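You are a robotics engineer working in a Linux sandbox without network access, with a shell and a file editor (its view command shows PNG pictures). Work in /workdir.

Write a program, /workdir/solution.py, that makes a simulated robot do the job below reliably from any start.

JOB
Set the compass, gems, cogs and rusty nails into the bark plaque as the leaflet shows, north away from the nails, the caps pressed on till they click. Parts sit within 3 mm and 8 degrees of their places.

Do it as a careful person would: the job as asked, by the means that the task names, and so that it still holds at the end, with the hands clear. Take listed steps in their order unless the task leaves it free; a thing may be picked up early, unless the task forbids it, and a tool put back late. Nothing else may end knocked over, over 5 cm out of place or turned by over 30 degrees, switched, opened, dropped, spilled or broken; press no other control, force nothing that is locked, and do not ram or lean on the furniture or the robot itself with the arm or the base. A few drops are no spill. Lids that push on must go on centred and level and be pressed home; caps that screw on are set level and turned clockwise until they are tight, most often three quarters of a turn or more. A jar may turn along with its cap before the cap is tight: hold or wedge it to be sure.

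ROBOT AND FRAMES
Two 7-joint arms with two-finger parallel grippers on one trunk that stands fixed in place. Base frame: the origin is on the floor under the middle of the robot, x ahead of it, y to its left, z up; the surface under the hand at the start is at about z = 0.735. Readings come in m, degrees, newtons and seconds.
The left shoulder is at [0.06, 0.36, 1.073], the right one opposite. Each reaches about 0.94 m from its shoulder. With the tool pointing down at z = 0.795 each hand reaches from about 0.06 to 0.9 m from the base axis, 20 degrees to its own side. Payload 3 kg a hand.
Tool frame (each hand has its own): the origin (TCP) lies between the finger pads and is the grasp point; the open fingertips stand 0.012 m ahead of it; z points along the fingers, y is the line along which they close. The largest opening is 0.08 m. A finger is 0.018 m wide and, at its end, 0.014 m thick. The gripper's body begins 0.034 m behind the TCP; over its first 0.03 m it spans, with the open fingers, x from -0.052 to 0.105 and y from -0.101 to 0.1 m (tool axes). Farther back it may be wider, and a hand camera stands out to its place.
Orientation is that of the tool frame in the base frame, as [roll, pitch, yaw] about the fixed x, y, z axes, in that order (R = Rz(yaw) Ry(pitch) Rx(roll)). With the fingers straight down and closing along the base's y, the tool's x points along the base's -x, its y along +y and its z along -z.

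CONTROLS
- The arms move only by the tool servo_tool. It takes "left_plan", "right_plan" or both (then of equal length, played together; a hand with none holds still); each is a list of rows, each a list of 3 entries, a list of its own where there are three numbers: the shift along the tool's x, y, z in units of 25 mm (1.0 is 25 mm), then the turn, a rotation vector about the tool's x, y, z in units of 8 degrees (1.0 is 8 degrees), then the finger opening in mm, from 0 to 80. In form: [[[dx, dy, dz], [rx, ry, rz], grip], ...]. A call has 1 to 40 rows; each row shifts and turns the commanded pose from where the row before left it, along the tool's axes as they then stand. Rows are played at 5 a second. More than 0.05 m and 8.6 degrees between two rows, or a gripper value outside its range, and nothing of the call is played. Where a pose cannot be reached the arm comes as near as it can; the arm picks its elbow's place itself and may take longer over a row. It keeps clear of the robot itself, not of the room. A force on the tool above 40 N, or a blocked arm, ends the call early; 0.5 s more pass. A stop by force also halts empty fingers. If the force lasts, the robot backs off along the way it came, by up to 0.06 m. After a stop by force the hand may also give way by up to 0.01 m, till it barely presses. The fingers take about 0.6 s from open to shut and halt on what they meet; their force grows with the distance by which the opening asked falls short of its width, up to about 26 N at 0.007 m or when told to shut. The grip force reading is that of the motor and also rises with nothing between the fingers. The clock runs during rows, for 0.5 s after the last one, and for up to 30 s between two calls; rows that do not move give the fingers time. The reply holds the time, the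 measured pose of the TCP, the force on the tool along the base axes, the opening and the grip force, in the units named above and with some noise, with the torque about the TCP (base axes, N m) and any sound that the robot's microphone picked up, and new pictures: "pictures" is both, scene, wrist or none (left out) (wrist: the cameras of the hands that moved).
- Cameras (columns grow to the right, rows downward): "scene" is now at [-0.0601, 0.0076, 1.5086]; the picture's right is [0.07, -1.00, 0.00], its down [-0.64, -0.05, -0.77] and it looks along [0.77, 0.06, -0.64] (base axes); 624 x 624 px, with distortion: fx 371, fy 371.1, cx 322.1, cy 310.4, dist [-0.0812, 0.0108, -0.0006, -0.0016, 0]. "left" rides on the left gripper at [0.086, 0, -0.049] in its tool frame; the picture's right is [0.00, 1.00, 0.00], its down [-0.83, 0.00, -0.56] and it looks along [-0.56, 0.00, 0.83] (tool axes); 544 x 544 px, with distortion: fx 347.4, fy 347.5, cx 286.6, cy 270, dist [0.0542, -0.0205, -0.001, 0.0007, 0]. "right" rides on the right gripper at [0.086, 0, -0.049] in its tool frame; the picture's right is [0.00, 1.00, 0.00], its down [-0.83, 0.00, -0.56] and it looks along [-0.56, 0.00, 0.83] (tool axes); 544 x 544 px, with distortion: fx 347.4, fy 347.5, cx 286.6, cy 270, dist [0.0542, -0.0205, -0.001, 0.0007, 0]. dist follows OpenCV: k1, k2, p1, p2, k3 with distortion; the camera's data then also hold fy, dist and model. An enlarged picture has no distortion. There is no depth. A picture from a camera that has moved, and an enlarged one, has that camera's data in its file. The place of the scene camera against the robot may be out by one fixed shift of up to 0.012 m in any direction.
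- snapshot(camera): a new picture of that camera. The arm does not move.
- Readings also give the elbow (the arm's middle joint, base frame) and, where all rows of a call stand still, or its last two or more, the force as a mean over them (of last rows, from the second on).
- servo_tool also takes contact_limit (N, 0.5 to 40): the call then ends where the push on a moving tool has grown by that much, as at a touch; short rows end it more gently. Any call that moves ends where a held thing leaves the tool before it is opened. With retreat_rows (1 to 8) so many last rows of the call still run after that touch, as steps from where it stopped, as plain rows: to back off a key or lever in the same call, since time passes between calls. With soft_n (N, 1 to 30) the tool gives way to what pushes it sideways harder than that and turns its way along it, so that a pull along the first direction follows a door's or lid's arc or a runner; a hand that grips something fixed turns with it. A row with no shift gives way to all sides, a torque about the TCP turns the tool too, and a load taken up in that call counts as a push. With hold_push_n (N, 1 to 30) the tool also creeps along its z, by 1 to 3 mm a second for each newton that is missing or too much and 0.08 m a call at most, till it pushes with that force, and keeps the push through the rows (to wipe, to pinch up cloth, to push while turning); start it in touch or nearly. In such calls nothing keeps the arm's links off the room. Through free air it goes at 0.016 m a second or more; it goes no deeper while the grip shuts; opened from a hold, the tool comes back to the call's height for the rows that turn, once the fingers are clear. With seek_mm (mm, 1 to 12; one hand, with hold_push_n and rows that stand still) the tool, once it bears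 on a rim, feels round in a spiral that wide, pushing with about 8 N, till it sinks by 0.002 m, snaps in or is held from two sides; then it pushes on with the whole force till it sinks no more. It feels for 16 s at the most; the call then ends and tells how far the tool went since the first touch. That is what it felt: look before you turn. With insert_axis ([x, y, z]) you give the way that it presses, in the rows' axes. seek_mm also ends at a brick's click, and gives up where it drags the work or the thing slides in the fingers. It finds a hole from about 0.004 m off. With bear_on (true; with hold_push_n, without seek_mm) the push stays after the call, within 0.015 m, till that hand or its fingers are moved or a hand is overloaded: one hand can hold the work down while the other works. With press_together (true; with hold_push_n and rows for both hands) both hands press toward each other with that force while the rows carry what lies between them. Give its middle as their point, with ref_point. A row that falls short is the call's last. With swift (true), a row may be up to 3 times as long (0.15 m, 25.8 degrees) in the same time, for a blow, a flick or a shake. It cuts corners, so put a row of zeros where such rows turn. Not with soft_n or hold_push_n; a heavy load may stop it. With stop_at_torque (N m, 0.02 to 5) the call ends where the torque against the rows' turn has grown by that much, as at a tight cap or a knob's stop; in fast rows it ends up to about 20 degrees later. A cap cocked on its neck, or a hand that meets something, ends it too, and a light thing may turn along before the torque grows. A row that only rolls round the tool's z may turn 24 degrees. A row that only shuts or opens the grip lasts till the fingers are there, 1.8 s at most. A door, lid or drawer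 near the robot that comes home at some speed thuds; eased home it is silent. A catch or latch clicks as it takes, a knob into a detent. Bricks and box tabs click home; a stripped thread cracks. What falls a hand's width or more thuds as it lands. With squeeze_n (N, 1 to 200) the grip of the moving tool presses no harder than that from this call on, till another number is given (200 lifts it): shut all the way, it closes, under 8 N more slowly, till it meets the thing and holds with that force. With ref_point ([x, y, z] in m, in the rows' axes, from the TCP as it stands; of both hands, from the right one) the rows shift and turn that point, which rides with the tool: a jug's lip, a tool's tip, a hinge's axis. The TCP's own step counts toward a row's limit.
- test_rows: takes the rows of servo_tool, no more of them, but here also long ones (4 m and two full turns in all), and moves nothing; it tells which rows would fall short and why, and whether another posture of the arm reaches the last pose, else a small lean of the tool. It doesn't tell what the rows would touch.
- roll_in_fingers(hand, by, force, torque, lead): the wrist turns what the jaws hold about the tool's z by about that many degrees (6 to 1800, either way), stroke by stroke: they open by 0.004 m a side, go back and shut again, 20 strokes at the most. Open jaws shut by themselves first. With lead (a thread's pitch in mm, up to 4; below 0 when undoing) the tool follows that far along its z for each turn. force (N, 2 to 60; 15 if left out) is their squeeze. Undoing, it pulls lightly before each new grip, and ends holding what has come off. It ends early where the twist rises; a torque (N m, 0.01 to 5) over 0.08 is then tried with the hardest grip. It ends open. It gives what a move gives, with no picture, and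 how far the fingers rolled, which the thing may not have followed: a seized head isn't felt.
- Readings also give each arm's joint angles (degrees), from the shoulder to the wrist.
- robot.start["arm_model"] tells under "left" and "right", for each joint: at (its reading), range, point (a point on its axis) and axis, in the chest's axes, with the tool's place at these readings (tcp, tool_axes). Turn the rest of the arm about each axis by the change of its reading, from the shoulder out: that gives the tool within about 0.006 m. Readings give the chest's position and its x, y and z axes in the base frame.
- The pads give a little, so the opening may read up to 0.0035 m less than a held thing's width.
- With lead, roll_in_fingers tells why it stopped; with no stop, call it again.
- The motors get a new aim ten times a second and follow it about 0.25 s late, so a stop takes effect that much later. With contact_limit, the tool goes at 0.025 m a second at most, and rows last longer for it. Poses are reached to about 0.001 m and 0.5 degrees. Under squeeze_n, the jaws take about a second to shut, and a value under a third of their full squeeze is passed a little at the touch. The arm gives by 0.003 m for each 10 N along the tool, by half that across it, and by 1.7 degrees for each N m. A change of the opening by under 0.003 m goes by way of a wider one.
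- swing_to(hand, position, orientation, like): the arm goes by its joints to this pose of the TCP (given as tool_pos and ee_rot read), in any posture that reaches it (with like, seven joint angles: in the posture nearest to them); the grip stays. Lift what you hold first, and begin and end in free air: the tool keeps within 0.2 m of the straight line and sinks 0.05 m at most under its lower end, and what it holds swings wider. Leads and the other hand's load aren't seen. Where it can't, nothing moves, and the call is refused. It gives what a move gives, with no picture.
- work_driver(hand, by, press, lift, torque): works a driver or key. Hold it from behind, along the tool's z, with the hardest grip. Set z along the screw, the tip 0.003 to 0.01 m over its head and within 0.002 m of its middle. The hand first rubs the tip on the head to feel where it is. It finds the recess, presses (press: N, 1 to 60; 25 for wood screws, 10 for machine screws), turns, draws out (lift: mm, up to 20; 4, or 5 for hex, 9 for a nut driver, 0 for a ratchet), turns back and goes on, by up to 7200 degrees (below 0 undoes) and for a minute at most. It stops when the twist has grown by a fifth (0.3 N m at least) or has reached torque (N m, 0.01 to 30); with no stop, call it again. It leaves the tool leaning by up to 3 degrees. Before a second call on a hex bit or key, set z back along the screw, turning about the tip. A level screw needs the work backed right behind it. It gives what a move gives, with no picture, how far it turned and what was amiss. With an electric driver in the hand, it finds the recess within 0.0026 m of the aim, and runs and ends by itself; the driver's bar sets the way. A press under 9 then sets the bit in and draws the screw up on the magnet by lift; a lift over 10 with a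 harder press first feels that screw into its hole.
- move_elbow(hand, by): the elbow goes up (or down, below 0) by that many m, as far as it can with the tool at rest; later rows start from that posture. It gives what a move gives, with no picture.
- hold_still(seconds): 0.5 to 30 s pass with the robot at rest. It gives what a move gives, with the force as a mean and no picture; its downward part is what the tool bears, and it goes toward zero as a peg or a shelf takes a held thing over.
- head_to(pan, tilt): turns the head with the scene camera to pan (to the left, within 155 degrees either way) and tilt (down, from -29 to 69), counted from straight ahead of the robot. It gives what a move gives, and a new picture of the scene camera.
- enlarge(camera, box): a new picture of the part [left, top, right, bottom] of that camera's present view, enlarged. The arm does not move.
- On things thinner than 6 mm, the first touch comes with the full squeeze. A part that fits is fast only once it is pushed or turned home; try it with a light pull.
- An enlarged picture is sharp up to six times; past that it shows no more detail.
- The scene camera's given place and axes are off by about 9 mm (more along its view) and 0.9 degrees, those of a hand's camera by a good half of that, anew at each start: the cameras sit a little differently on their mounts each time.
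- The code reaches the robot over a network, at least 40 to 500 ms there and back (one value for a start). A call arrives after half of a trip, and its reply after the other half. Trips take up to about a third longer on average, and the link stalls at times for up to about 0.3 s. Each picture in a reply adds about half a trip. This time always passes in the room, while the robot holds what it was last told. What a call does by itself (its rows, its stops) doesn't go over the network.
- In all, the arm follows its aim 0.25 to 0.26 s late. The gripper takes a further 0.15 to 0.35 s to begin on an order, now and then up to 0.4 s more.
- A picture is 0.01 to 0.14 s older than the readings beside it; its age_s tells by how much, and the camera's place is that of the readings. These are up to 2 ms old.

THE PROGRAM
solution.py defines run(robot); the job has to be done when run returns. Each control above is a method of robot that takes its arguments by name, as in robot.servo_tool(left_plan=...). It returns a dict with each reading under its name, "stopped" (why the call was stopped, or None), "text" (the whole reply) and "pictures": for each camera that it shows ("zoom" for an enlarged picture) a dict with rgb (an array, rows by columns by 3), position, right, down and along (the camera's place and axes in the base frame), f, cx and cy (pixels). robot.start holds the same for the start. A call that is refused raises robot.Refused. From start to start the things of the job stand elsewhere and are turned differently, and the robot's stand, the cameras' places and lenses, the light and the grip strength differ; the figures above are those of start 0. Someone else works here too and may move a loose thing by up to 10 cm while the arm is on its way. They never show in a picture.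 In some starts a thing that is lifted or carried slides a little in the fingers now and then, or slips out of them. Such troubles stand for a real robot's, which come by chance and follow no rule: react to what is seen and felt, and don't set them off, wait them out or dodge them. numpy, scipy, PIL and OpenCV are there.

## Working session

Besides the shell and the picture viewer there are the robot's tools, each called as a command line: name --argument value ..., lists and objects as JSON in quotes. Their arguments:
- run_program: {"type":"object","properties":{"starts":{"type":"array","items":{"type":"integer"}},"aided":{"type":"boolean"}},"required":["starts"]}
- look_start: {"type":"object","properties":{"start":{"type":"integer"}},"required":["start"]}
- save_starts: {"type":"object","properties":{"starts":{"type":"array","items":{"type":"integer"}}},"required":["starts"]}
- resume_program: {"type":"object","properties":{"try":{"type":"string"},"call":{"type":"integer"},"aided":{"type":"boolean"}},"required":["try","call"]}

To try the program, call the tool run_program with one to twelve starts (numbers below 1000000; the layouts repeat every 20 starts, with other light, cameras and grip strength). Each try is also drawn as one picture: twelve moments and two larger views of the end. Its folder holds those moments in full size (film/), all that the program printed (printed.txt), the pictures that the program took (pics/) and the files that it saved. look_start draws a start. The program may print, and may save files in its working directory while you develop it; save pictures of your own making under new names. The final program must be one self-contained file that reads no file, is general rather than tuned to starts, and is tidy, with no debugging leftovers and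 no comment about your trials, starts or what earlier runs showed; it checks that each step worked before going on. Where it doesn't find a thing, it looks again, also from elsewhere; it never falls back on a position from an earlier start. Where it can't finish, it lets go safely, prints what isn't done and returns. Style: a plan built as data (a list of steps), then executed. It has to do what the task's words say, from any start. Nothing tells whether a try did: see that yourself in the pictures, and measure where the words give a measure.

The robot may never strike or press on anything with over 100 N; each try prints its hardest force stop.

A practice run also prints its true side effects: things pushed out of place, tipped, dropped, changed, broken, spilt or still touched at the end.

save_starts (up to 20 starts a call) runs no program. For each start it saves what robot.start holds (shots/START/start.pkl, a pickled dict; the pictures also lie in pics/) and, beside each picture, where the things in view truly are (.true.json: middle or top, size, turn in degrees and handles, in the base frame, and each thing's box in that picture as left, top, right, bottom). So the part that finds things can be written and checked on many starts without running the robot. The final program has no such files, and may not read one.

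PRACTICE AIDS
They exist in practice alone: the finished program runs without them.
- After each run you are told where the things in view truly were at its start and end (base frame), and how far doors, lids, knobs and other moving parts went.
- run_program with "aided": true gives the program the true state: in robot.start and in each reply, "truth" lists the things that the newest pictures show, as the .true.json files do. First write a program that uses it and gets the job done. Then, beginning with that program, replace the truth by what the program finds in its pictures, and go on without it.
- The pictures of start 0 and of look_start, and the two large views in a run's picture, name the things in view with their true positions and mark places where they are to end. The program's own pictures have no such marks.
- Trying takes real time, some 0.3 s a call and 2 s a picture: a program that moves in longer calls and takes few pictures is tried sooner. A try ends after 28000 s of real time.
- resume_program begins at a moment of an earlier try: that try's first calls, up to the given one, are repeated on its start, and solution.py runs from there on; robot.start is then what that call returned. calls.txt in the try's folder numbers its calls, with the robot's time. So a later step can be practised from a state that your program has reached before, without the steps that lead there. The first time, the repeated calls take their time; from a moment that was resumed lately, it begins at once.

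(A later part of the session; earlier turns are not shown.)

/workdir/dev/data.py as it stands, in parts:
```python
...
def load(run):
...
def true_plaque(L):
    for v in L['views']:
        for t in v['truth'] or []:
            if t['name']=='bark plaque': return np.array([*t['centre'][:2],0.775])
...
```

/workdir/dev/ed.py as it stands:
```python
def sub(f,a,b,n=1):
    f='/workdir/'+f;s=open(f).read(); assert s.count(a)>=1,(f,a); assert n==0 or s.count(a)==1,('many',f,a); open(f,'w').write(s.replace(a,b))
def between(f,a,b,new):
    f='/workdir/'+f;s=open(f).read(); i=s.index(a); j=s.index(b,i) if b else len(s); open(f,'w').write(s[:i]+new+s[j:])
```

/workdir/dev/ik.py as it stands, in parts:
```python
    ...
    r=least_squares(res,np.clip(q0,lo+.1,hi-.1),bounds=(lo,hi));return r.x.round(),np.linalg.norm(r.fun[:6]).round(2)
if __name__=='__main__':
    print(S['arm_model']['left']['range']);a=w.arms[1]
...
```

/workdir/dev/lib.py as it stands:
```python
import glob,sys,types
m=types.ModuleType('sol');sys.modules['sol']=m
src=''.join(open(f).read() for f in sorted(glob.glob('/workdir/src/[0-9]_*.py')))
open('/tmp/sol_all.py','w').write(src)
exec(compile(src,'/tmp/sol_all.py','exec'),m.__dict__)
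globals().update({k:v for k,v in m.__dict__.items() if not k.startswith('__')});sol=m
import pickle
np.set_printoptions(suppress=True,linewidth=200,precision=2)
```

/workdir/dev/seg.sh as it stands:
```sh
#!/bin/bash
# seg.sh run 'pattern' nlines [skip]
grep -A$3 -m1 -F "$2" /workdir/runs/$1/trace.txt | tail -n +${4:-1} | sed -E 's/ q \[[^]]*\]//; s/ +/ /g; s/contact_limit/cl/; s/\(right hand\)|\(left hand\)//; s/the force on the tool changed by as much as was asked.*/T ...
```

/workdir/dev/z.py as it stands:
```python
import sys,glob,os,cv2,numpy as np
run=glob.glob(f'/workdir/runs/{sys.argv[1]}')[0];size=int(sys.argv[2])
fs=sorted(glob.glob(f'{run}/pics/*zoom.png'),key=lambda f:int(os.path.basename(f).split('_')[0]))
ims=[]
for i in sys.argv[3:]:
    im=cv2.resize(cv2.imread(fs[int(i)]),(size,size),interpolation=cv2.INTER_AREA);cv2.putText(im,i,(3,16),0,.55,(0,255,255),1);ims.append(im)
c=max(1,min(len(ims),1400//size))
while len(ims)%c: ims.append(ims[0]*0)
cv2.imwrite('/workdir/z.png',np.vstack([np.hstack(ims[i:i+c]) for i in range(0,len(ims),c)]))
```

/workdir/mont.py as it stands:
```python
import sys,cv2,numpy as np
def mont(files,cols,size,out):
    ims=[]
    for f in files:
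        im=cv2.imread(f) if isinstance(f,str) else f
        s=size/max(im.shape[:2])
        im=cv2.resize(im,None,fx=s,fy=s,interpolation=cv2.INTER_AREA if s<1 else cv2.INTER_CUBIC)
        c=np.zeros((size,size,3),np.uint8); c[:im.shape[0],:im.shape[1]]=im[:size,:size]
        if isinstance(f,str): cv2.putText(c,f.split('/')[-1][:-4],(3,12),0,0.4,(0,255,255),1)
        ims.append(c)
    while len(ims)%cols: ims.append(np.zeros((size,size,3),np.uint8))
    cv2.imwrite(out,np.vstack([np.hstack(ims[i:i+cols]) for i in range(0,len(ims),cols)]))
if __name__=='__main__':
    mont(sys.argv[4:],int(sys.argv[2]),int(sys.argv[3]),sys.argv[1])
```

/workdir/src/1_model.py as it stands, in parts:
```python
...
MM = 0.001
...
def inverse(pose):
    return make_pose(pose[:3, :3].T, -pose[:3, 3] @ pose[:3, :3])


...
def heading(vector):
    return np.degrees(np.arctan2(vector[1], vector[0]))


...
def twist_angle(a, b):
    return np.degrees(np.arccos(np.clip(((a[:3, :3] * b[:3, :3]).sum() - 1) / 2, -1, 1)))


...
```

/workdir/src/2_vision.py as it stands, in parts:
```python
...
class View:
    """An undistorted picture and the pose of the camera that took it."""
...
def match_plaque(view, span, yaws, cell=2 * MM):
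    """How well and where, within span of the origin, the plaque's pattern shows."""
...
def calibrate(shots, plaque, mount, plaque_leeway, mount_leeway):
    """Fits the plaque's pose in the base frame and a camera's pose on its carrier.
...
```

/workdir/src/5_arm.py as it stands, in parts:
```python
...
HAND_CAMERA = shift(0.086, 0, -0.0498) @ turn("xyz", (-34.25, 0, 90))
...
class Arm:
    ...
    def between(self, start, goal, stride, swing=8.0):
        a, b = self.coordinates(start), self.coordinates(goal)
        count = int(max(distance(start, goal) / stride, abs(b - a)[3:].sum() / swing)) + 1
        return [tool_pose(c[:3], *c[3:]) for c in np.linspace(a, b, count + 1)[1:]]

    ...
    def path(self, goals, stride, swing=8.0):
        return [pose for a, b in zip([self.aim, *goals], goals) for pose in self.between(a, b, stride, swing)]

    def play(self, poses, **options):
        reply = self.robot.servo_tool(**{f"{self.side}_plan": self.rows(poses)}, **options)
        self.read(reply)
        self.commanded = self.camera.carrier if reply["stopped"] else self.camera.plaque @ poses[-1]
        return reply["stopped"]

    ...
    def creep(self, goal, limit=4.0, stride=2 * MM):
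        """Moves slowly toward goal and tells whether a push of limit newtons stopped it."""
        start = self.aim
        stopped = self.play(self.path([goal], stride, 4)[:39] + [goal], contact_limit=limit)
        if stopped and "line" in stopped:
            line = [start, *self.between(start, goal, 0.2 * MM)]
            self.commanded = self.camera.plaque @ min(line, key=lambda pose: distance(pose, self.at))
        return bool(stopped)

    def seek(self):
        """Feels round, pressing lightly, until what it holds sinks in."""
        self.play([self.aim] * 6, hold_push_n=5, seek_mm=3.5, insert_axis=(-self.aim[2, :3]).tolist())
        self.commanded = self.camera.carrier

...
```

```bash
cd /workdir/dev; python3 anom.py '020_*' | cut -c1-170 | head -120
```

```text
== 020_start21 END t 769.4 cpu 136.465254313 zooms 140
  compass into the bezel #0 t=165.2 call=113
     < held_fit compass [ 71.2 -333. 30.4] T2 yaw169 s0.70 | err [ 0.2 -1. 0.4] T0 yaw175.0 moved [-0.4 -0. -0.3] 4.9deg [0.2s z38]
  compass into the bezel #1 t=196.7 call=136
  large cog onto its pin #0 t=231.5 call=164
     < choose left [ 76.1 200. 1.7 -89.8 -0.1 0. ] style (-90.0, 0.0, 0.0) open 14 direct=False [1.0s z50]
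  large cog onto its pin #1 t=274.8 call=193
      SEEK the left tool went since the first touch: [-0.0001, -0.0001, -0.015] stopped in row 6 (left hand): it sank and bears again, or is held from two sides; the comm
  medium cog onto its pin #0 t=313.4 call=223
      id medium cog [-175.8 -225. -35.9] T0 yaw160 s0.33 | err [ 0.2 -0. 0.1] T0 yaw160.0 [2.5s z61]
  small cog onto its pin #0 t=360.9 call=252
      id small cog [ 194.9 -250.5 -28.2] T55 yaw-140 s0.36 | err [194.9 111.5 -10.2] T0 yaw66.0 [1.3s z67]
      id small cog [ 194.9 -250.5 -28.2] T55 yaw-140 s0.36 | err [194.9 111.5 -10.2] T0 yaw66.0 [1.4s z68]
      id small cog [ 212.5 -249. -26.5] T75 yaw-14 s0.34 | err [212.5 113. -8.5] T0 yaw66.0 [1.7s z68]
      id small cog [ 193.5 -239.5 -27.9] T56 yaw-164 s0.25 | err [193.5 122.5 -9.9] T0 yaw66.0 [5.8s z68]
      id small cog [ 194.4 -251.7 -26.8] T57 yaw-122 s0.33 | err [194.4 110.3 -8.8] T0 yaw66.0 [1.3s z72]
      id small cog [179.7 155.9 -8.7] T86 yaw163 s0.51 | err [179.7 517.9 9.3] T0 yaw66.0 [2.7s z79]
      id small cog [179.7 155.9 -8.7] T86 yaw163 s0.51 | err [179.7 517.9 9.3] T0 yaw66.0 [2.5s z80]
      id small cog [168.4 149.9 -8.5] T78 yaw61 s0.30 | err [168.4 511.9 9.5] T0 yaw66.0 [2.4s z80]
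      id small cog [175.9 156.5 -7.8] T85 yaw70 s0.31 | err [175.9 518.5 10.2] T0 yaw66.0 [9.1s z80]
  cap onto the pin of the large cog #0 t=506.6 call=332
      SEEK the left tool went since the first touch: [0.0027, 0.0002, -0.0066] stopped in row 6 (left hand): it sank and bears again, or is held from two sides; the comma
  nail into the north groove #0 t=648.2 call=441
     < choose left [-219.1 -0.4 -25.8 -90.1 1.1 0. ] style (-90.0, 1.2, 0.0) open 14 direct=False [4.9s z122]
  nail into the north groove #1 t=682.3 call=464
      id nail [-218. 1.2 -37.1] T0 yaw-91 s0.90 | err [ 0. -1.8 -2.1] T1 yaw-91.0 [0.3s z125]
  nail into the south groove #0 t=726.3 call=493
      id nail [ 27.2 197.8 -4.1] T1 yaw-90 s0.73 | err [-1.8 -2.2 2.9] T0 yaw-90.0 [0.4s z132]
== 020_start22 END t 734.0 cpu 86.529897649 zooms 120
  teal gem into its pocket #0 t=45.6 call=27
      SEEK the right tool went since the first touch: [-0.0011, -0.003, 0.0001] stopped in row 6 (right hand): it sank and bears again, or is held from two sides; the com
  orange gem into its pocket #0 t=98.4 call=57
     ! attempt the orange gem is no longer where it was
  orange gem into its pocket #1 t=119.2 call=74
     < held_fit orange gem [ 27.5 -44.9 31.6] T1 yaw-0 s0.80 | err [-0.5 -1.9 1.6] T0 yaw21.0 moved [ 2.3 0. -1.7] 1.3deg [0.1s z32]
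  compass into the bezel #0 t=212.0 call=131
     < held_fit compass [-178.4 -165.5 8. ] T1 yaw-131 s0.72 | err [ 1.6 -0.5 -1. ] T0 yaw-130.0 moved [-0.3 -0.3 2.5] 8.7deg [0.1s z44]
      SEEK the right tool went since the first touch: [-0.0021, -0.0006, -0.0068] stopped in row 6 (right hand): it sank and bears again, or is held from two sides; the c
     < seated_fit compass [ 71.6 -16.2 8.8] T1 yaw-82 s0.58 | err [ 0.6 -2.2 -0.2] T0 yaw-90.0 off [ 0.3 -3.2 0. ] ok=False [0.1s z47]
  large cog onto its pin #0 t=264.6 call=166
      id large cog [ 135.1 -241.7 -18.1] T1 yaw-31 s0.44 | err [ 0.1 0.3 -0.1] T0 yaw-32.0 [7.0s z51]
      SEEK the right tool went since the first touch: [-0.0001, 0.0015, -0.0001] stopped in row 6 (right hand): it sank and bears again, or is held from two sides; the co
  medium cog onto its pin #0 t=333.9 call=199
      SEEK the right tool went since the first touch: [-0.0007, -0.0004, -0.0152] stopped in row 6 (right hand): it sank and bears again, or is held from two sides; the c
     < seated_fit medium cog [ -1.5 -10.5 4.1] T0 yaw-90 s0.19 | err [ 0.5 -0.5 0.1] T0 yaw-90.0 off [0.1 0.4 0.1] ok=True [0.1s z64]
  small cog onto its pin #0 t=381.1 call=232
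      SEEK the right tool went since the first touch: [-0.0012, -0.0022, 0.0001] stopped in row 6 (right hand): it sank and bears again, or is held from two sides; the co
  cap onto the pin of the large cog #0 t=428.0 call=262
      SEEK the left tool went since the first touch: [-0.001, -0.0042, -0.0067] stopped in row 6 (left hand): it sank and bears again, or is held from two sides; the comm
  nail into the north groove #0 t=591.2 call=371
     ! attempt the nail slipped out of the fingers
  nail into the north groove #1 t=628.1 call=393
== 020_start32 END t 407.1 cpu 35.611390732 zooms 75
  orange gem into its pocket #0 t=83.8 call=55
      SEEK the right tool went since the first touch: [-0.0006, -0.0031, -0.0044] stopped in row 6 (right hand): it sank and bears again, or is held from two sides; the c
  compass into the bezel #0 t=156.4 call=113
     < held_fit compass [ 58.6 -290.5 29.6] T0 yaw46 s0.81 | err [ 1.6 -1.5 -0.4] T0 yaw47.0 moved [-1.9 0. 0.9] 1.3deg [0.2s z38]
      SEEK the right tool went since the first touch: [-0.0008, -0.0005, -0.0061] stopped in row 6 (right hand): it sank and bears again, or is held from two sides; the c
  small cog onto its pin #0 t=270.5 call=199
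     < held_fit small cog [-175.8 -108.5 8.6] T1 yaw-5 s0.85 | err [ 0.2 -0.5 0.6] T0 yaw-85.0 moved [0.1 0.1 0.2] 4.4deg [0.1s z59]
      SEEK the right tool went since the first touch: [-0.0019, -0.0018, 0.0] stopped in row 6 (right hand): it sank and bears again, or is held from two sides; the comma
  cap onto the pin of the medium cog #0 t=349.8 call=255
     < held_fit cap [-173.4 -162.3 9.8] T17 yaw-1 s0.71 | err [ 1.6 0.7 -1.2] T1 yaw104.0 moved [-1.7 0. 1.1] 16.8deg [0.2s z72]
      SEEK the right tool went since the first touch: [-0.0018, -0.0002, -0.007] stopped in row 6 (right hand): it sank and bears again, or is held from two sides; the co
     ! attempt the right arm fell short of its goal
== 020_start35 END t 730.3 cpu 79.248975364 zooms 125
  teal gem into its pocket #0 t=42.7 call=27
     < choose left [175.7 5.5 -21.7 0. -15. 0. ] style (-15.0, 0.0, 3.0) open 31 direct=False [6.5s z16]
  teal gem into its pocket #1 t=109.3 call=55
     < choose left [-72.1 120.2 -4.9 -1.1 44.3 0. ] style (-45.0, 0.0, 0.0) open 30 direct=False [8.0s z21]
  teal gem into its pocket #2 t=157.0 call=81
     < held_fit teal gem [55.8 37.6 32.5] T3 yaw-0 s0.84 | err [-0.2 0.6 1.5] T0 yaw78.0 moved [ 1.6 -0.3 -1.2] 3.2deg [0.1s z29]
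      SEEK the left tool went since the first touch: [0.0014, 0.0005, -0.0045] stopped in row 6 (left hand): it sank and bears again, or is held from two sides; the comma
     < seated_fit teal gem [60.3 35. 4. ] T0 yaw-90 s0.70 | err [ 0.3 -1. 0. ] T0 yaw78.0 off [ 2.3 -2. 0.1] ok=False [0.1s z30]
  bezel into its pocket #0 t=230.6 call=140
      id brass bezel [-150.6 129.4 -20.5] T39 yaw5 s0.95 | err [ 1.4 -1.6 -1.5] T38 yaw123.0 [1.1s z40]
     ! attempt the brass bezel is no longer where it was
  bezel into its pocket #1 t=261.5 call=158
      id brass bezel [-150.6 129.9 -20.6] T38 yaw5 s0.86 | err [ 1.4 -1.1 -1.6] T38 yaw123.0 [1.2s z45]
  large cog onto its pin #0 t=344.9 call=214
      SEEK the right tool went since the first touch: [-0.0007, -0.0002, -0.0155] stopped in row 6 (right hand): it sank and bears again, or is held from two sides; the c
  medium cog onto its pin #0 t=399.4 call=246
      SEEK the left tool went since the first touch: [0.0002, -0.0011, -0.0164] stopped in row 6 (left hand): it sank and bears again, or is held from two sides; the comm
  cap onto the pin of the small cog #1 t=570.9 call=379
      SEEK the left tool went since the first touch: [-0.0019, -0.0013, 0.0002] stopped in row 6 (left hand): it sank and bears again, or is held from two sides; the comm
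== 020_start36 END t 751.0 cpu 100.28065337 zooms 119
  orange gem into its pocket #0 t=99.5 call=55
      SEEK the right tool went since the first touch: [-0.0003, -0.0014, 0.0] stopped in row 6 (right hand): it sank and bears again, or is held from two sides; the comma
  bezel into its pocket #0 t=142.6 call=85
      . 159.2 r se 3 {} [0.6055, -0.1473, 0.7712] [180.0, 0.0, -108.1] w 0.0519 F [0.8, -0.5, -1.5] stopped in row 1 (right hand): the force on the tool passed its limit 
  compass into the bezel #0 t=179.0 call=113
     < held_fit compass [ -16.1 -206. 29.9] T0 yaw-157 s0.75 | err [ 1.9 -0. -0.1] T0 yaw-157.0 moved [-1.4 -0.3 0.5] 1.3deg [0.1s z38]
  small cog onto its pin #0 t=297.2 call=197
      SEEK the right tool went since the first touch: [-0.0004, -0.0004, -0.0154] stopped in row 6 (right hand): it sank and bears again, or is held from two sides; the c
  cap onto the pin of the medium cog #0 t=375.7 call=253
      id cap [-151.5 180.2 -30.7] T63 yaw-4 s0.78 | err [0.5 0.2 2.3] T90 yaw-90.0 [0.6s z69]
     < choose left [-157.3 179.9 -25.1 0. 0. 0. ] style (0.0, 0.0, 6.0) open 23 direct=False [16.0s z71]
  cap onto the pin of the medium cog #1 t=437.2 call=281
      id cap [-105.9 121.8 -15.5] T0 yaw0 s0.58 | err [ 3.1 -0.2 -0.5] T90 yaw-98.0 [0.2s z74]
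     < choose left [-112.4 122.4 -6.4 -186.8 45.6 0. ] style (-45.0, 1.2, 3.0) open 23 direct=False [20.6s z76]
  cap onto the pin of the medium cog #2 t=497.6 call=308
  nail into the south groove #1 t=701.0 call=441
      id nail [-110.5 156.9 -18.9] T0 yaw89 s0.83 | err [ 0.5 -3.1 -1.9] T6 yaw89.0 [0.3s z110]
== 020_start37 END t 598.4 cpu 221.529596462 zooms 80
  teal gem into its pocket #0 t=49.8 call=27
     < seated_fit teal gem [51.7 32.1 4. ] T0 yaw-90 s0.49 | err [-6.3 -4.9 -0. ] T0 yaw36.0 off [-6.3 -4.9 0. ] ok=False [0.1s z20]
     < seated_fit teal gem [51.8 32.7 3.9] T0 yaw-90 s0.29 | err [-6.2 -4.3 -0.1] T0 yaw36.0 off [-6.2 -4.3 -0. ] ok=False [0.1s z22]
     < seated_fit teal gem [51.8 32.1 4. ] T0 yaw-90 s0.21 | err [-6.2 -4.9 0. ] T0 yaw36.0 off [-6.3 -4.9 0.1] ok=False [0.1s z24]
     ! attempt the teal gem is not in its seat
  teal gem into its pocket #1 t=124.7 call=70
      id teal gem [39.9 36.9 14.6] T73 yaw-25 s0.75 | err [-18.1 -0.1 10.6] T0 yaw36.0 [0.3s z29]
      id teal gem [39.9 36.9 14.6] T74 yaw-25 s0.76 | err [-18.1 -0.1 10.6] T0 yaw36.0 [0.3s z30]
      id teal gem [49. 38.6 10.2] T172 yaw-85 s0.75 | err [-9. 1.6 6.2] T0 yaw36.0 [0.3s z30]
      id teal gem [46.7 34.8 9.6] T14 yaw11 s0.61 | err [-11.3 -2.2 5.6] T0 yaw36.0 [1.2s z30]
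      id teal gem [49.7 41.2 13.6] T74 yaw-109 s0.73 | err [-8.3 4.2 9.6] T0 yaw36.0 [0.2s z31]
      id teal gem [52.9 32.8 14.4] T76 yaw167 s0.83 | err [-5.1 -4.2 10.4] T0 yaw36.0 [0.6s z31]
      id teal gem [47.3 35.8 10.6] T34 yaw-146 s0.60 | err [-10.7 -1.2 6.6] T0 yaw36.0 [1.8s z31]
     ! attempt the fingers did not close on the teal gem
  teal gem into its pocket #2 t=177.4 call=95
      id teal gem [42. 34.4 13.9] T74 yaw-25 s0.79 | err [-17. -0.6 9.9] T0 yaw33.0 [0.4s z36]
```

```bash
cd /workdir/dev; cat > track.py <<'E'
from lib import *
np.set_printoptions(precision=1)
L=pickle.load(open(f'/workdir/runs/{sys.argv[1]}/log.pkl','rb'))
C=[c for c in L['calls'] if c[0]==sys.argv[2]]
a,b,s=map(int,sys.argv[3:6])
for i,(side,n,k,r,at,aim) in list(enumerate(C))[a:b:s]:
    print(i,n,list(k.values())[:1],'S' if r else '',(aim[:3,3]*1000).round(),(at-aim)[:3,3]*1000,Rotation.from_matrix(at[:3,:3]@aim[:3,:3].T).as_rotvec(degrees=True))
E
python3 track.py 020_start32 right 0 200 7; python3 track.py 020_start32 right -12 999 1; grep -m2 -o 'stopped in row.*' ../runs/020_start32/trace.txt; grep -m1 seek ../runs/020_start32/trace.txt | grep -o 'stopped in row.*'
```

```text
0 10 []  [ 420. -500. 1030.] [-0.9 -1.7  1.3] [ 0.1 -0.2  0. ]
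7 7 []  [ 147. -255.   41.] [ 1.1 -1.1  0.8] [ 0.1 -0.2 -0.1]
14 5 [4]  [58. 37. 26.] [-0.7  0.4  0.8] [ 0.2 -0.3 -0. ]
21 8 []  [  67. -233.   67.] [ 2.1 -0.7  0.7] [0.1 0.  0.1]
28 4 []  [  71. -229.   41.] [0.9 0.1 0.3] [0.  0.1 0.1]
35 3 []  [ 28. -43.  15.] [0.6 0.1 0.2] [-0.  -0.1  0. ]
42 7 [5]  [  91. -140.   14.] [-0.2  0.3 -0.7] [ 0.2 -0.4  0.3]
49 4 [4]  [ 72. -13.  21.] [ 0.5  0.1 -0.6] [ 0.3  0.2 -0.1]
56 13 []  [  52. -289.   65.] [ 0.1 -0.6 -1. ] [ 0.2 -0.1 -0.3]
63 33 []  [ 74. -13.  49.] [ 0.2 -1.7 -0.7] [ 0.3  0.  -0.3]
70 6 [8]  [ 74. -13.  38.] [ 0.7 -0.3 -0.6] [ 0.  0. -0.]
77 7 [5]  [  15. -104.   -8.] [-0.2 -0.7 -0.8] [ 0.  -0.2  0.4]
84 11 [4] S [ 9. 28. 13.] [0. 0. 0.] [0. 0. 0.]
91 9 []  [-103. -244.   37.] [-0.6  0.1 -1.9] [ 0.2 -0.1  0.2]
98 5 [4]  [ -0. -12.  37.] [ 0.2  1.5 -1.1] [0.3 0.  0.2]
105 8 []  [-178. -114.   44.] [-0.1  0.7  0.2] [ 0.3 -0.1 -0. ]
112 4 []  [-179. -108.   19.] [ 1.6  1.2 -0.2] [ 0.1  0.  -0.1]
119 3 []  [-16. -38.  15.] [-0.1  0.1 -0.8] [ 0.   0.  -0.1]
126 7 [5]  [-127.   98.   10.] [-0.2  0.5 -0.1] [-0.3  0.1  0.1]
133 4 [4]  [ 7. 27. 31.] [-0.5  0.4  0.1] [ 0.1 -0.1 -0. ]
140 14 []  [-179. -166.   46.] [-0.2  0.8 -0.8] [-0.2 -0.2  0.1]
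147 27 []  [ -2. -12.  50.] [-0.   0.6 -0.4] [ 0.2 -0.1 -0.3]
154 11 [28]  [ -5. -12.   4.] [ 0.8  0.3 18.4] [-0.1 -0.4 -0.1]
161 25 []  [-201. -525.  255.] [-0.3  1.2 14.1] [-0.  -0.2 -0.2]
151 6 [5] S [ -5. -12.  23.] [0. 0. 0.] [0. 0. 0.]
152 3 [4.0] S [ -5. -12.  23.] [0. 0. 0.] [0. 0. 0.]
153 8 [16]  [ -5. -12.  15.] [0.6 0.1 7.1] [-0.1 -0.2 -0.1]
154 11 [28]  [ -5. -12.   4.] [ 0.8  0.3 18.4] [-0.1 -0.4 -0.1]
155 2 [40]  [ -5. -12.   5.] [ 0.9  0.4 17.4] [-0.1 -0.4 -0.1]
156 6 [3] S [ -3. -12.  23.] [0. 0. 0.] [0. 0. 0.]
157 3 []  [ -5. -12.   9.] [ 1.8  0.5 13.5] [-0.1 -0.3 -0.1]
158 6 [8]  [ -5. -12.  25.] [ 1.1  0.5 12.8] [-0.1 -0.3 -0.1]
159 4 []  [ -5. -12.  60.] [ 1.   1.5 12.7] [-0.  -0.3 -0. ]
160 1 []  [ -5. -12.  60.] [ 1.   1.4 12.5] [-0.1 -0.3 -0.1]
161 25 []  [-201. -525.  255.] [-0.3  1.2 14.1] [-0.  -0.2 -0.2]
162 1 []  [-201. -525.  255.] [-0.3  1.4 13.9] [-0.2 -0.2 -0. ]
stopped in row 3 (right hand): the force on the tool changed by as much as was asked; the commanded pose now lies on the row's line, as far along as the tool got
stopped in row 6 (right hand): it sank and bears again, or is held from two sides; the commanded pose is now the measured one
stopped in row 6 (right hand): it sank and bears again, or is held from two sides; the commanded pose is now the measured one
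```

```bash
cd /workdir/dev; ./seg.sh 020_start32 'cap onto the pin of the medium cog #0' 30 18 | cut -c1-175; grep -A30 -m1 'cap onto the pin of the medium cog #0' ../runs/020_start32/trace.txt | tail -9 | grep -o 'q \[.*' | cut -d']' -f2-; cat ../runs/0[12]*/trace.txt | grep -o 'the commanded.*' | sed 's/heard.*//' | sort | uniq -c; cat ../runs/0[12]*/trace.txt | grep ' se ' | grep -o ' q \[.*' | cut -d']' -f2- | grep -v 'stopped in\|since the first\|^$' | sed -E 's/[0-9.]+/N/g' | sort | uniq -c; for r in ../runs/012_* ../runs/020_*; do echo -n "$(grep -c seek_mm $r/trace.txt) "; done
```

```text
 . 376.3 r se 5 {'cl': 4} [0.6197, 0.0127, 0.813] [-179.7, -17.1, 17.5] w 0.0134 F [-0.1, 0.3, -0.2]
 . 377.7 r se 4 {'cl': 4} [0.6199, 0.0127, 0.8076] [-179.7, -17.1, 17.6] w 0.0134 F [-0.1, -0.3, -0.1]
 . 378.9 r se 7 {'cl': 4} [0.619, 0.013, 0.8053] [-179.7, -17.1, 17.6] w 0.0134 F [-0.2, -0.4, 1.3] stopped in row 4 : TOUCH
 . 384.7 r se 6 {'hold_push_n': 5, 'seek_mm': 3.5, } [0.6173, 0.0128, 0.7981] [-179.7, -17.0, 17.5] w 0.0134 F [0.6, -0.5, 1.8] the right tool went since the first touch: [-0.
 . 385.9 r se 3 {'cl': 4.0} [0.6173, 0.0127, 0.7982] [-179.7, -17.0, 17.5] w 0.0134 F [0.7, -0.2, 2.0] stopped in row 3 : TOUCH
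< insert [ -4.5 -12.3 23.2 197.6 17. -0.3] [0.2s z74]
 . 388.0 r se 8 {'cl': 16} [0.6179, 0.0129, 0.7974] [-179.9, -17.2, 17.5] w 0.0134 F [-0.8, -4.5, 14.1]
 . 390.8 r se 11 {'cl': 28} [0.6181, 0.0131, 0.7973] [-179.9, -17.4, 17.5] w 0.0134 F [-8.8, -8.9, 35.2]
 . 391.7 r se 2 {'cl': 40} [0.6182, 0.0132, 0.7973] [-179.9, -17.4, 17.5] w 0.0134 F [-7.5, -8.7, 34.1]
 . 393.6 r se 6 {'cl': 3} [0.6184, 0.0133, 0.7978] [-179.9, -17.3, 17.5] w 0.0134 F [-0.7, -0.4, 3.9] stopped in row 6 : TOUCH
 . 395.3 r se 3 {} [0.6191, 0.0133, 0.7974] [-179.9, -17.3, 17.5] w 0.0207 F [0.0, -0.9, 1.7]
 . 397.1 r se 6 {'cl': 8} [0.6184, 0.0133, 0.8127] [-179.9, -17.3, 17.5] w 0.0207 F [-0.2, -0.1, -0.7]
 . 398.4 r se 4 {} [0.6183, 0.0143, 0.8476] [-179.8, -17.3, 17.5] w 0.0207 F [-0.4, -0.7, -0.1]
! attempt the right arm fell short of its goal



 stopped in row 6 (right hand): the force on the tool changed by as much as was asked; the commanded pose now lies on the row's line, as far along as the tool got



     39 the commanded pose is now the measured one
    183 the commanded pose now lies on the row's line, as far along as the tool got
     27  heard: snap
      1  right hand out of reach, approached as far as the arm can: row N (row N: joint N at its end (N is at the shoulder); short by N m and N degrees)
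0 1 1 1 0 2 2 6 4 4 2 0 
```

```bash
cd /workdir/dev; python3 - <<'E'
from lib import *
np.set_printoptions(precision=1)
S=[];P=[]
for r in sorted(glob.glob('/workdir/runs/020_*')):
    C=pickle.load(open(r+'/log.pkl','rb'))['calls'];e=lambda c:(c[4]-c[5])[:3,3]*1000
    for i in range(1,len(C)-3):
        if [c[2].get('contact_limit') for c in C[i-1:i+3]]==[None,4,4,4] and not C[i][3] and not C[i+1][3]:
            S.append(np.r_[e(C[i-1]),e(C[i]),e(C[i+1]),(C[i+2][4]-C[i+1][5])[:2,3]*1000,'seek_mm' in C[i+3][2]])
        if [c[2].get('contact_limit') for c in C[i-1:i+2]]==[None,5,5] and not C[i+1][3]: P.append(np.r_[e(C[i-1]),e(C[i]),e(C[i+1]),e(C[i+2])])
S=np.array(S);P=np.array(P);print(S[::4]);np.set_printoptions(precision=2);print(S.mean(0),S.std(0));print(np.corrcoef(S[:,[0,3,6,9]].T),np.corrcoef(S[:,[1,4,7,10]].T));print(P.std(0),np.corrcoef(P[:,[0,3,6,9]].T))
print(np.sort(np.hypot(*S[S[:,-1]>0][:,6:8].T)),np.sort(np.hypot(*S[S[:,-1]==0][:,6:8].T)))
E
```

```text
[[ 0.  -0.9 -0.8 -0.1 -0.4 -0.9  0.2 -0.3 -0.7  0.2 -0.   0. ]
 [ 1.2  0.1 -0.6  1.  -0.9 -0.6  1.  -0.8 -1.2  0.8 -0.6  1. ]
 [-0.2  0.9 -1.1  0.   0.7 -0.3  0.2  0.8 -0.7  0.4  0.4  0. ]
 [ 1.5  0.2  1.6  2.   0.5  1.5  2.1  0.3  1.7  1.9  0.3  0. ]
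 [ 1.5  0.5 -1.2  2.8 -0.3 -3.4  3.   0.5 -2.5  2.9 -0.8  1. ]
 [ 2.7  3.4 -0.6  1.2  3.6 -1.1  0.2  4.4 -0.8  0.4  4.   1. ]
 [-0.  -2.2  1.2  0.   0.3  1.1 -0.1 -0.9  1.2  0.2 -0.3  0. ]
 [ 0.9  0.1 -1.   0.9  0.3 -0.6  0.5  0.1 -0.6  0.4  0.2  0. ]
 [-0.   0.7 -1.7  0.4  0.8  0.   0.3  0.8 -0.3  0.4  1.6  1. ]
 [ 1.6  0.5  1.4  0.9  0.4  0.9  1.3  1.4  1.1  0.9  0.4  0. ]
 [-0.8  1.6  1.7 -0.4  1.9  0.1 -1.3  1.9  0.4 -0.4  1.9  1. ]
 [ 0.8  0.9  0.6  1.2  0.3  0.9  1.1  0.2  0.6  0.7 -0.2  1. ]
 [-1.  -0.   0.5  0.2  0.9  0.1  0.4  0.8  0.7  1.   0.   0. ]
 [-0.  -1.8 -2.2 -0.7 -0.7 -0.6  0.8  0.4 -0.9 -0.1  0.5  0. ]
 [-1.   0.6 -3.4 -0.5 -0.7 -0.3 -0.2 -0.7 -0.4  0.4 -0.3  0. ]
 [-0.7  1.1 -2.9 -1.1  0.2 -1.2 -0.9  0.4 -1.4 -0.8  0.3  0. ]]
[ 0.22 -0.09 -0.56  0.25  0.06 -0.39  0.21  0.06 -0.31  0.34  0.1   0.29] [1.21 1.15 1.21 0.94 0.92 1.04 0.98 0.92 0.94 0.89 0.78 0.45]
[[1.   0.71 0.66 0.52]
 [0.71 1.   0.91 0.79]
 [0.66 0.91 1.   0.79]
 [0.52 0.79 0.79 1.  ]] [[1.   0.58 0.52 0.51]
 [0.58 1.   0.84 0.76]
 [0.52 0.84 1.   0.81]
 [0.51 0.76 0.81 1.  ]]
[1.14 1.09 1.21 0.99 1.11 1.58 1.01 1.25 1.65 0.97 1.23 1.71] [[1.   0.7  0.67 0.62]
 [0.7  1.   0.81 0.8 ]
 [0.67 0.81 1.   0.97]
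 [0.62 0.8  0.97 1.  ]]
[0.48 0.52 0.52 0.52 0.62 0.76 0.85 0.97 1.15 1.16 1.2  1.25 1.81 2.04 2.27 2.73 3.03 4.4 ] [0.19 0.27 0.27 0.31 0.36 0.39 0.43 0.53 0.54 0.65 0.69 0.7  0.73 0.79 0.79 0.82 0.84 0.88 0.93 0.95 0.95 0.95 0.96 1.03 1.04 1.07 1.16 1.21 1.22 1.23 1.27 1.28 1.28 1.3  1.31 1.38 1.39 1.55 1.65
 1.67 1.88 1.91 2.09 2.17]
```

```bash
cd /workdir/dev; python3 - <<'E'
from ed import *
sub('src/5_arm.py','''        self.commanded = self.camera.carrier if reply["stopped"] else self.camera.plaque @ poses[-1]
''','''        pressing = np.linalg.norm(reply[f"{self.side}_ft_force"]) > 3.5 and not reply["stopped"]
        self.commanded = self.camera.plaque @ poses[-1] if pressing else self.camera.carrier
''')
between('src/5_arm.py','        start = self.aim\n        stopped = self.play','    def seek','''        return bool(self.play(self.path([goal], stride, 4)[:39] + [goal], contact_limit=limit))

''')
E
./seg.sh 020_start36 'bezel into its pocket #0' 12 8 | cut -c1-150; ./seg.sh 020_start37 'teal gem into its pocket #0' 26 3| cut -c1-150;  python3 z.py 020_start37 330 17 19 20 22 24 29
```

```text
 . 155.9 r se 7 {'cl': 5} [0.6048, -0.1476, 0.7885] [-179.9, 0.0, -108.1] w 0.0623 F [0.2, -0.1, 0.2]
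 . 158.1 r se 7 {'cl': 5} [0.6056, -0.1472, 0.7708] [-179.9, 0.1, -108.1] w 0.0623 F [0.3, 0.0, -0.3]
 . 159.2 r se 3 {} [0.6055, -0.1473, 0.7712] [180.0, 0.0, -108.1] w 0.0519 F [0.8, -0.5, -1.5] stopped in row 1 : the force on the tool passed its lim
 . 161.3 r se 7 {'cl': 10} [0.6058, -0.1472, 0.791] [180.0, 0.1, -108.1] w 0.0519 F [-1.1, -0.5, 0.1]
 . 162.8 r se 4 {} [0.6047, -0.1461, 0.8152] [180.0, 0.0, -108.1] w 0.0519 F [0.0, -0.3, -1.3]
< held_fit brass bezel [ -66.5 -120.8 27.8] T1 yaw0 s0.73 | err [ 0.5 0.2 -1.2] T0 yaw56.0 moved [-0.4 -0.2 0.1] 0.4deg [0.1s z31]
 id teal gem [ 146.9 -225.8 -12.9] T0 yaw0 s0.91 | err [0.9 0.2 0.1] T0 yaw19.0 [0.1s z14]
 . 66.7 r se 21 {} [0.8508, -0.2324, 0.8355] [-180.0, 11.8, -120.2] w 0.0799 F [0.8, 0.2, 0.6]
 id teal gem [ 146.9 -225.7 -12.8] T0 yaw0 s0.80 | err [0.9 0.3 0.2] T0 yaw19.0 [1.1s z15]
< choose right [ 144.7 -226.4 -4.3 18. -15. 0. ] style (-15.0, 0.0, 0.0) open 30 direct=True [2.2s z15]
 . 73.4 r se 10 {} [0.8549, -0.2054, 0.816] [180.0, 15.0, -162.0] w 0.0292 F [-0.4, -0.2, -0.5]
 . 76.1 r se 7 {'cl': 5} [0.8614, -0.2043, 0.7897] [-179.9, 15.4, -162.0] w 0.0292 F [0.3, 0.8, 0.6]
 . 78.3 r se 7 {'cl': 5} [0.8668, -0.2026, 0.7714] [-179.9, 15.4, -162.0] w 0.0292 F [-0.4, 0.0, -0.1]
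 . 80.1 r se 3 {} [0.8668, -0.2025, 0.7716] [-179.9, 15.4, -162.0] w 0.0207 F [-0.9, -0.3, -0.6]
 . 82.3 r se 7 {'cl': 10} [0.8671, -0.2032, 0.7914] [-179.9, 15.4, -162.0] w 0.0207 F [0.3, -0.5, 0.4]
 . 83.9 r se 4 {} [0.867, -0.202, 0.8163] [-179.9, 15.4, -162.0] w 0.0207 F [0.2, -0.2, 0.9]
< held_fit teal gem [ 147.5 -226.4 31.9] T0 yaw0 s0.70 | err [ 0.5 0.6 -0.1] T0 yaw19.0 moved [-0.1 0.1 -0. ] 0.1deg [0.1s z17]
< plaque_drift [0. 0.] 0.00 [0.0s z18]
 . 88.6 r se 13 {} [0.78, 0.0608, 0.8165] [179.6, 15.4, -144.2] w 0.0207 F [-0.1, -0.5, -1.5]
> insert [ 56.6 35.8 15.6 35.9 -15.2 0.4]
< held_fit teal gem [59.5 36.8 32. ] T0 yaw18 s0.75 | err [ 0.5 -0.2 0. ] T1 yaw37.0 moved [ 0.1 -0. 0.1] 0.1deg [0.1s z19]
 . 90.9 r se 5 {'cl': 4} [0.7797, 0.0607, 0.8037] [179.6, 15.4, -144.2] w 0.0207 F [-0.7, 0.7, 0.4]
 . 92.5 r se 4 {'cl': 4} [0.7797, 0.0605, 0.7987] [179.6, 15.4, -144.2] w 0.0207 F [0.1, 0.1, 1.1]
 . 94.2 r se 6 {'cl': 4} [0.7791, 0.0613, 0.7925] [179.6, 15.4, -144.2] w 0.0207 F [-0.5, 0.0, 0.6] stopped in row 5 : TOUCH
< insert [ 57.2 36.1 17.5 35.9 -15.4 0.4] [0.1s z19]
 . 96.0 r se 3 {} [0.7795, 0.061, 0.7929] [179.8, 15.2, -144.2] w 0.0278 F [0.0, 0.3, 0.4]
 . 98.0 r se 6 {'cl': 8} [0.7798, 0.0602, 0.8107] [179.8, 15.2, -144.2] w 0.0278 F [-0.4, 0.3, 0.5]
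 . 99.6 r se 4 {} [0.7799, 0.0606, 0.8462] [179.8, 15.3, -144.1] w 0.0278 F [0.6, -1.2, -0.1]
 . 103.8 r se 16 {} [0.4204, -0.5023, 1.0285] [179.8, 0.2, -160.0] w 0.0278 F [-0.2, 0.2, -0.5]
 . 108.1 l se 16 {} [0.792, 0.0755, 0.8615] [-180.0, -0.2, 163.7] w 0.08 F [-0.2, 0.4, 0.4]
< seated_fit teal gem [51.7 32.1 4. ] T0 yaw-90 s0.49 | err [-6.3 -4.9 -0. ] T0 yaw36.0 off [-6.3 -4.9 0. ] ok=False [0.1s z20]
```

View /workdir/z.png

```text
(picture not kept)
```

```bash
cd /workdir/dev; grep -n "pressing" ../src/5_arm.py; python3 - <<'E'
from data import *
for r in sorted(glob.glob('/workdir/runs/020_*')):
    L=pickle.load(open(r+'/log.pkl','rb'));tp=true_plaque(L)
    print(r[-10:],*[(c,([v for v in L['views'] if v['cam']==c][-1]['plaque'][:3,3]-tp)*1000,(inverse(HAND_CAMERA)@[v for v in L['views'] if v['cam']==c][-1]['mount'])[:3,3]*1000) for c in ('left','right')])
print([(v['i'],v['cam']) for v in L['views'][:15]])
E
python3 z.py 020_start37 330 6 7 8 9; cat tcal.py
```

```text
138:        pressing = np.linalg.norm(reply[f"{self.side}_ft_force"]) > 3.5 and not reply["stopped"]
139:        self.commanded = self.camera.plaque @ poses[-1] if pressing else self.camera.carrier
160:        """Feels round, pressing lightly, until what it holds sinks in."""
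20_start21 ('left', array([-0.13,  0.23,  0.03]), array([-0.42,  5.72,  4.15])) ('right', array([-0.16,  0.42, -0.02]), array([-0.64, -3.43,  2.34]))
20_start22 ('left', array([-0.11,  0.38, -0.01]), array([-4.57, -1.32,  9.01])) ('right', array([-0.15,  0.24,  0.01]), array([ 2.42, -3.93,  1.14]))
20_start32 ('left', array([16.42, 10.28,  0.  ]), array([0., 0., 0.])) ('right', array([-0.16, -0.03, -0.01]), array([ 1.48, -2.26, -1.18]))
20_start35 ('left', array([-0.21,  0.38, -0.1 ]), array([-3.84, -3.3 ,  3.4 ])) ('right', array([-0.15,  0.38, -0.01]), array([  5.31,   2.2 , -10.2 ]))
20_start36 ('left', array([-0.23,  0.38, -0.  ]), array([-0.64,  5.85, -4.77])) ('right', array([-0.04,  0.3 ,  0.01]), array([-5.24,  5.49, 10.84]))
20_start37 ('left', array([13.3 , -0.54, -0.03]), array([-11.07,  -5.97,  -2.74])) ('right', array([-0.16,  0.37,  0.03]), array([0.15, 3.02, 4.99]))
[(0, 'scene'), (1, 'scene'), (2, 'scene'), (3, 'scene'), (4, 'scene'), (5, 'scene'), (6, 'left'), (7, 'left'), (8, 'left'), (9, 'left'), (10, 'right'), (11, 'right'), (12, 'right'), (13, 'right'), (14, 'right')]
from lib import *
LOG=pickle.load(open('/workdir/runs/007_start5/log.pkl','rb'))
MOUNT=shift(0.086,0,-0.0498)@turn('xyz',[-34.25,0,90])
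def tw(T): return np.r_[T[:3,3]*1000,Rotation.from_matrix(T[:3,:3]).as_rotvec()*1000]
import time
for side in ('right','left'):
    sh=[(d['pictures']['zoom'],make_pose(R,p)) for t,p,R,d in LOG if t==side+' plaque']
    for idx in (range(10),[0,3,5,9],[1,3,4,8],[0,5,7,9],[0,5,9]):
        t=time.time()
        P,M,g,a=calibrate([sh[i] for i in idx],shift(0.63,0.015,0.775),MOUNT,np.array([.02,.02,.003,1e-4,1e-4,.05]),np.array([.006]*3+[.012]*3))
        print(side,tw(shift(-.622,-.025,-.775)@P),tw(inverse(MOUNT)@M),g,round(a,2),round(time.time()-t,1))
```

View /workdir/z.png

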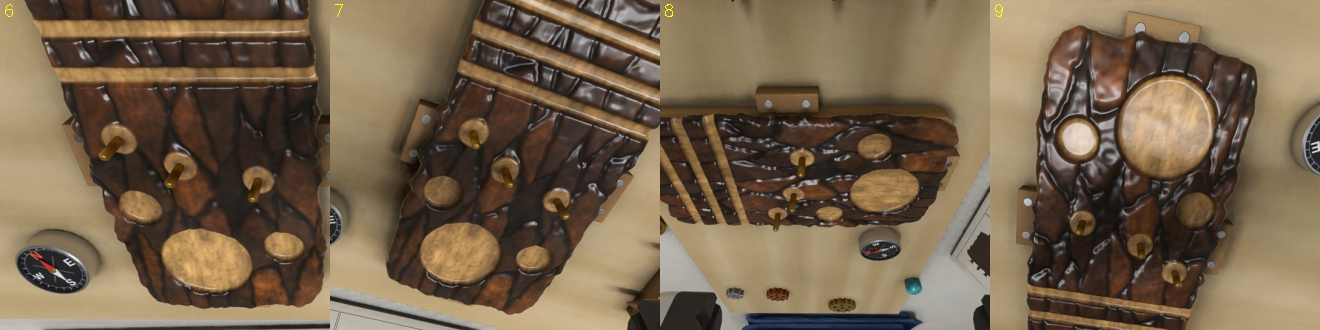

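```bash
cd /workdir/dev; cat > tcal.py <<'E'
from data import *
np.set_printoptions(precision=1)
def shots_of(L,cam):
    vs=[v for v in L['views'] if v['cam']==cam][:4]
    return [(dict(rgb=cv2.imread(v['file'])[...,::-1],f=v['f'],cx=v['cx'],cy=v['cy']),v['carrier']) for v in vs],vs[0]['plaque']
if __name__=='__main__':
  for r in sorted(glob.glob('/workdir/runs/'+sys.argv[1])):
    L=load(r);tp=true_plaque(L)
    for cam in ('left','right'):
        sh,p0=shots_of(L,cam)
        print(r[-7:],cam,'start',(p0[:3,3]-tp)*1000,round(heading(p0[:3,0]),1))
        for pic,c in sh:
            s,p=match_plaque(View(pic,inverse(p0)@c@HAND_CAMERA),.04,(-2,0,2),MM);print('   ',round(s,2),p[:2,3]*1000,round(heading(p[:3,0])))
        P,M,g,a=calibrate(sh,p0,HAND_CAMERA,np.array([.02,.02,2e-4,1e-5,1e-5,.05]),np.repeat([.006,.012],3))
        print('  ',(P[:3,3]-tp)*1000,round(heading(P[:3,0]),2),(inverse(HAND_CAMERA)@M)[:3,3]*1000,round(twist_angle(HAND_CAMERA,M),2),round(a,2))
E
python3 tcal.py 020_start37
```

```text
start37 left start [30.7 -5.7  0. ] -0.3
    0.45 [-26.   8.] 2
    0.32 [-11.  25.] -2
    0.39 [-8. -7.] 0
    0.34 [-22.  -7.] 0
   [13.3 -0.5 -0. ] 3.53 [-11.1  -6.   -2.7] 3.28 0.61
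start37 right start [30.7 -5.7  0. ] -0.3
    0.57 [-35.   5.] 0
    0.66 [-35.   7.] 0
    0.45 [-30.  -1.] 0
    0.6 [-27.   6.] 0
   [-0.2  0.4  0. ] -0.14 [0.1 3.  5. ] 0.42 0.98
```

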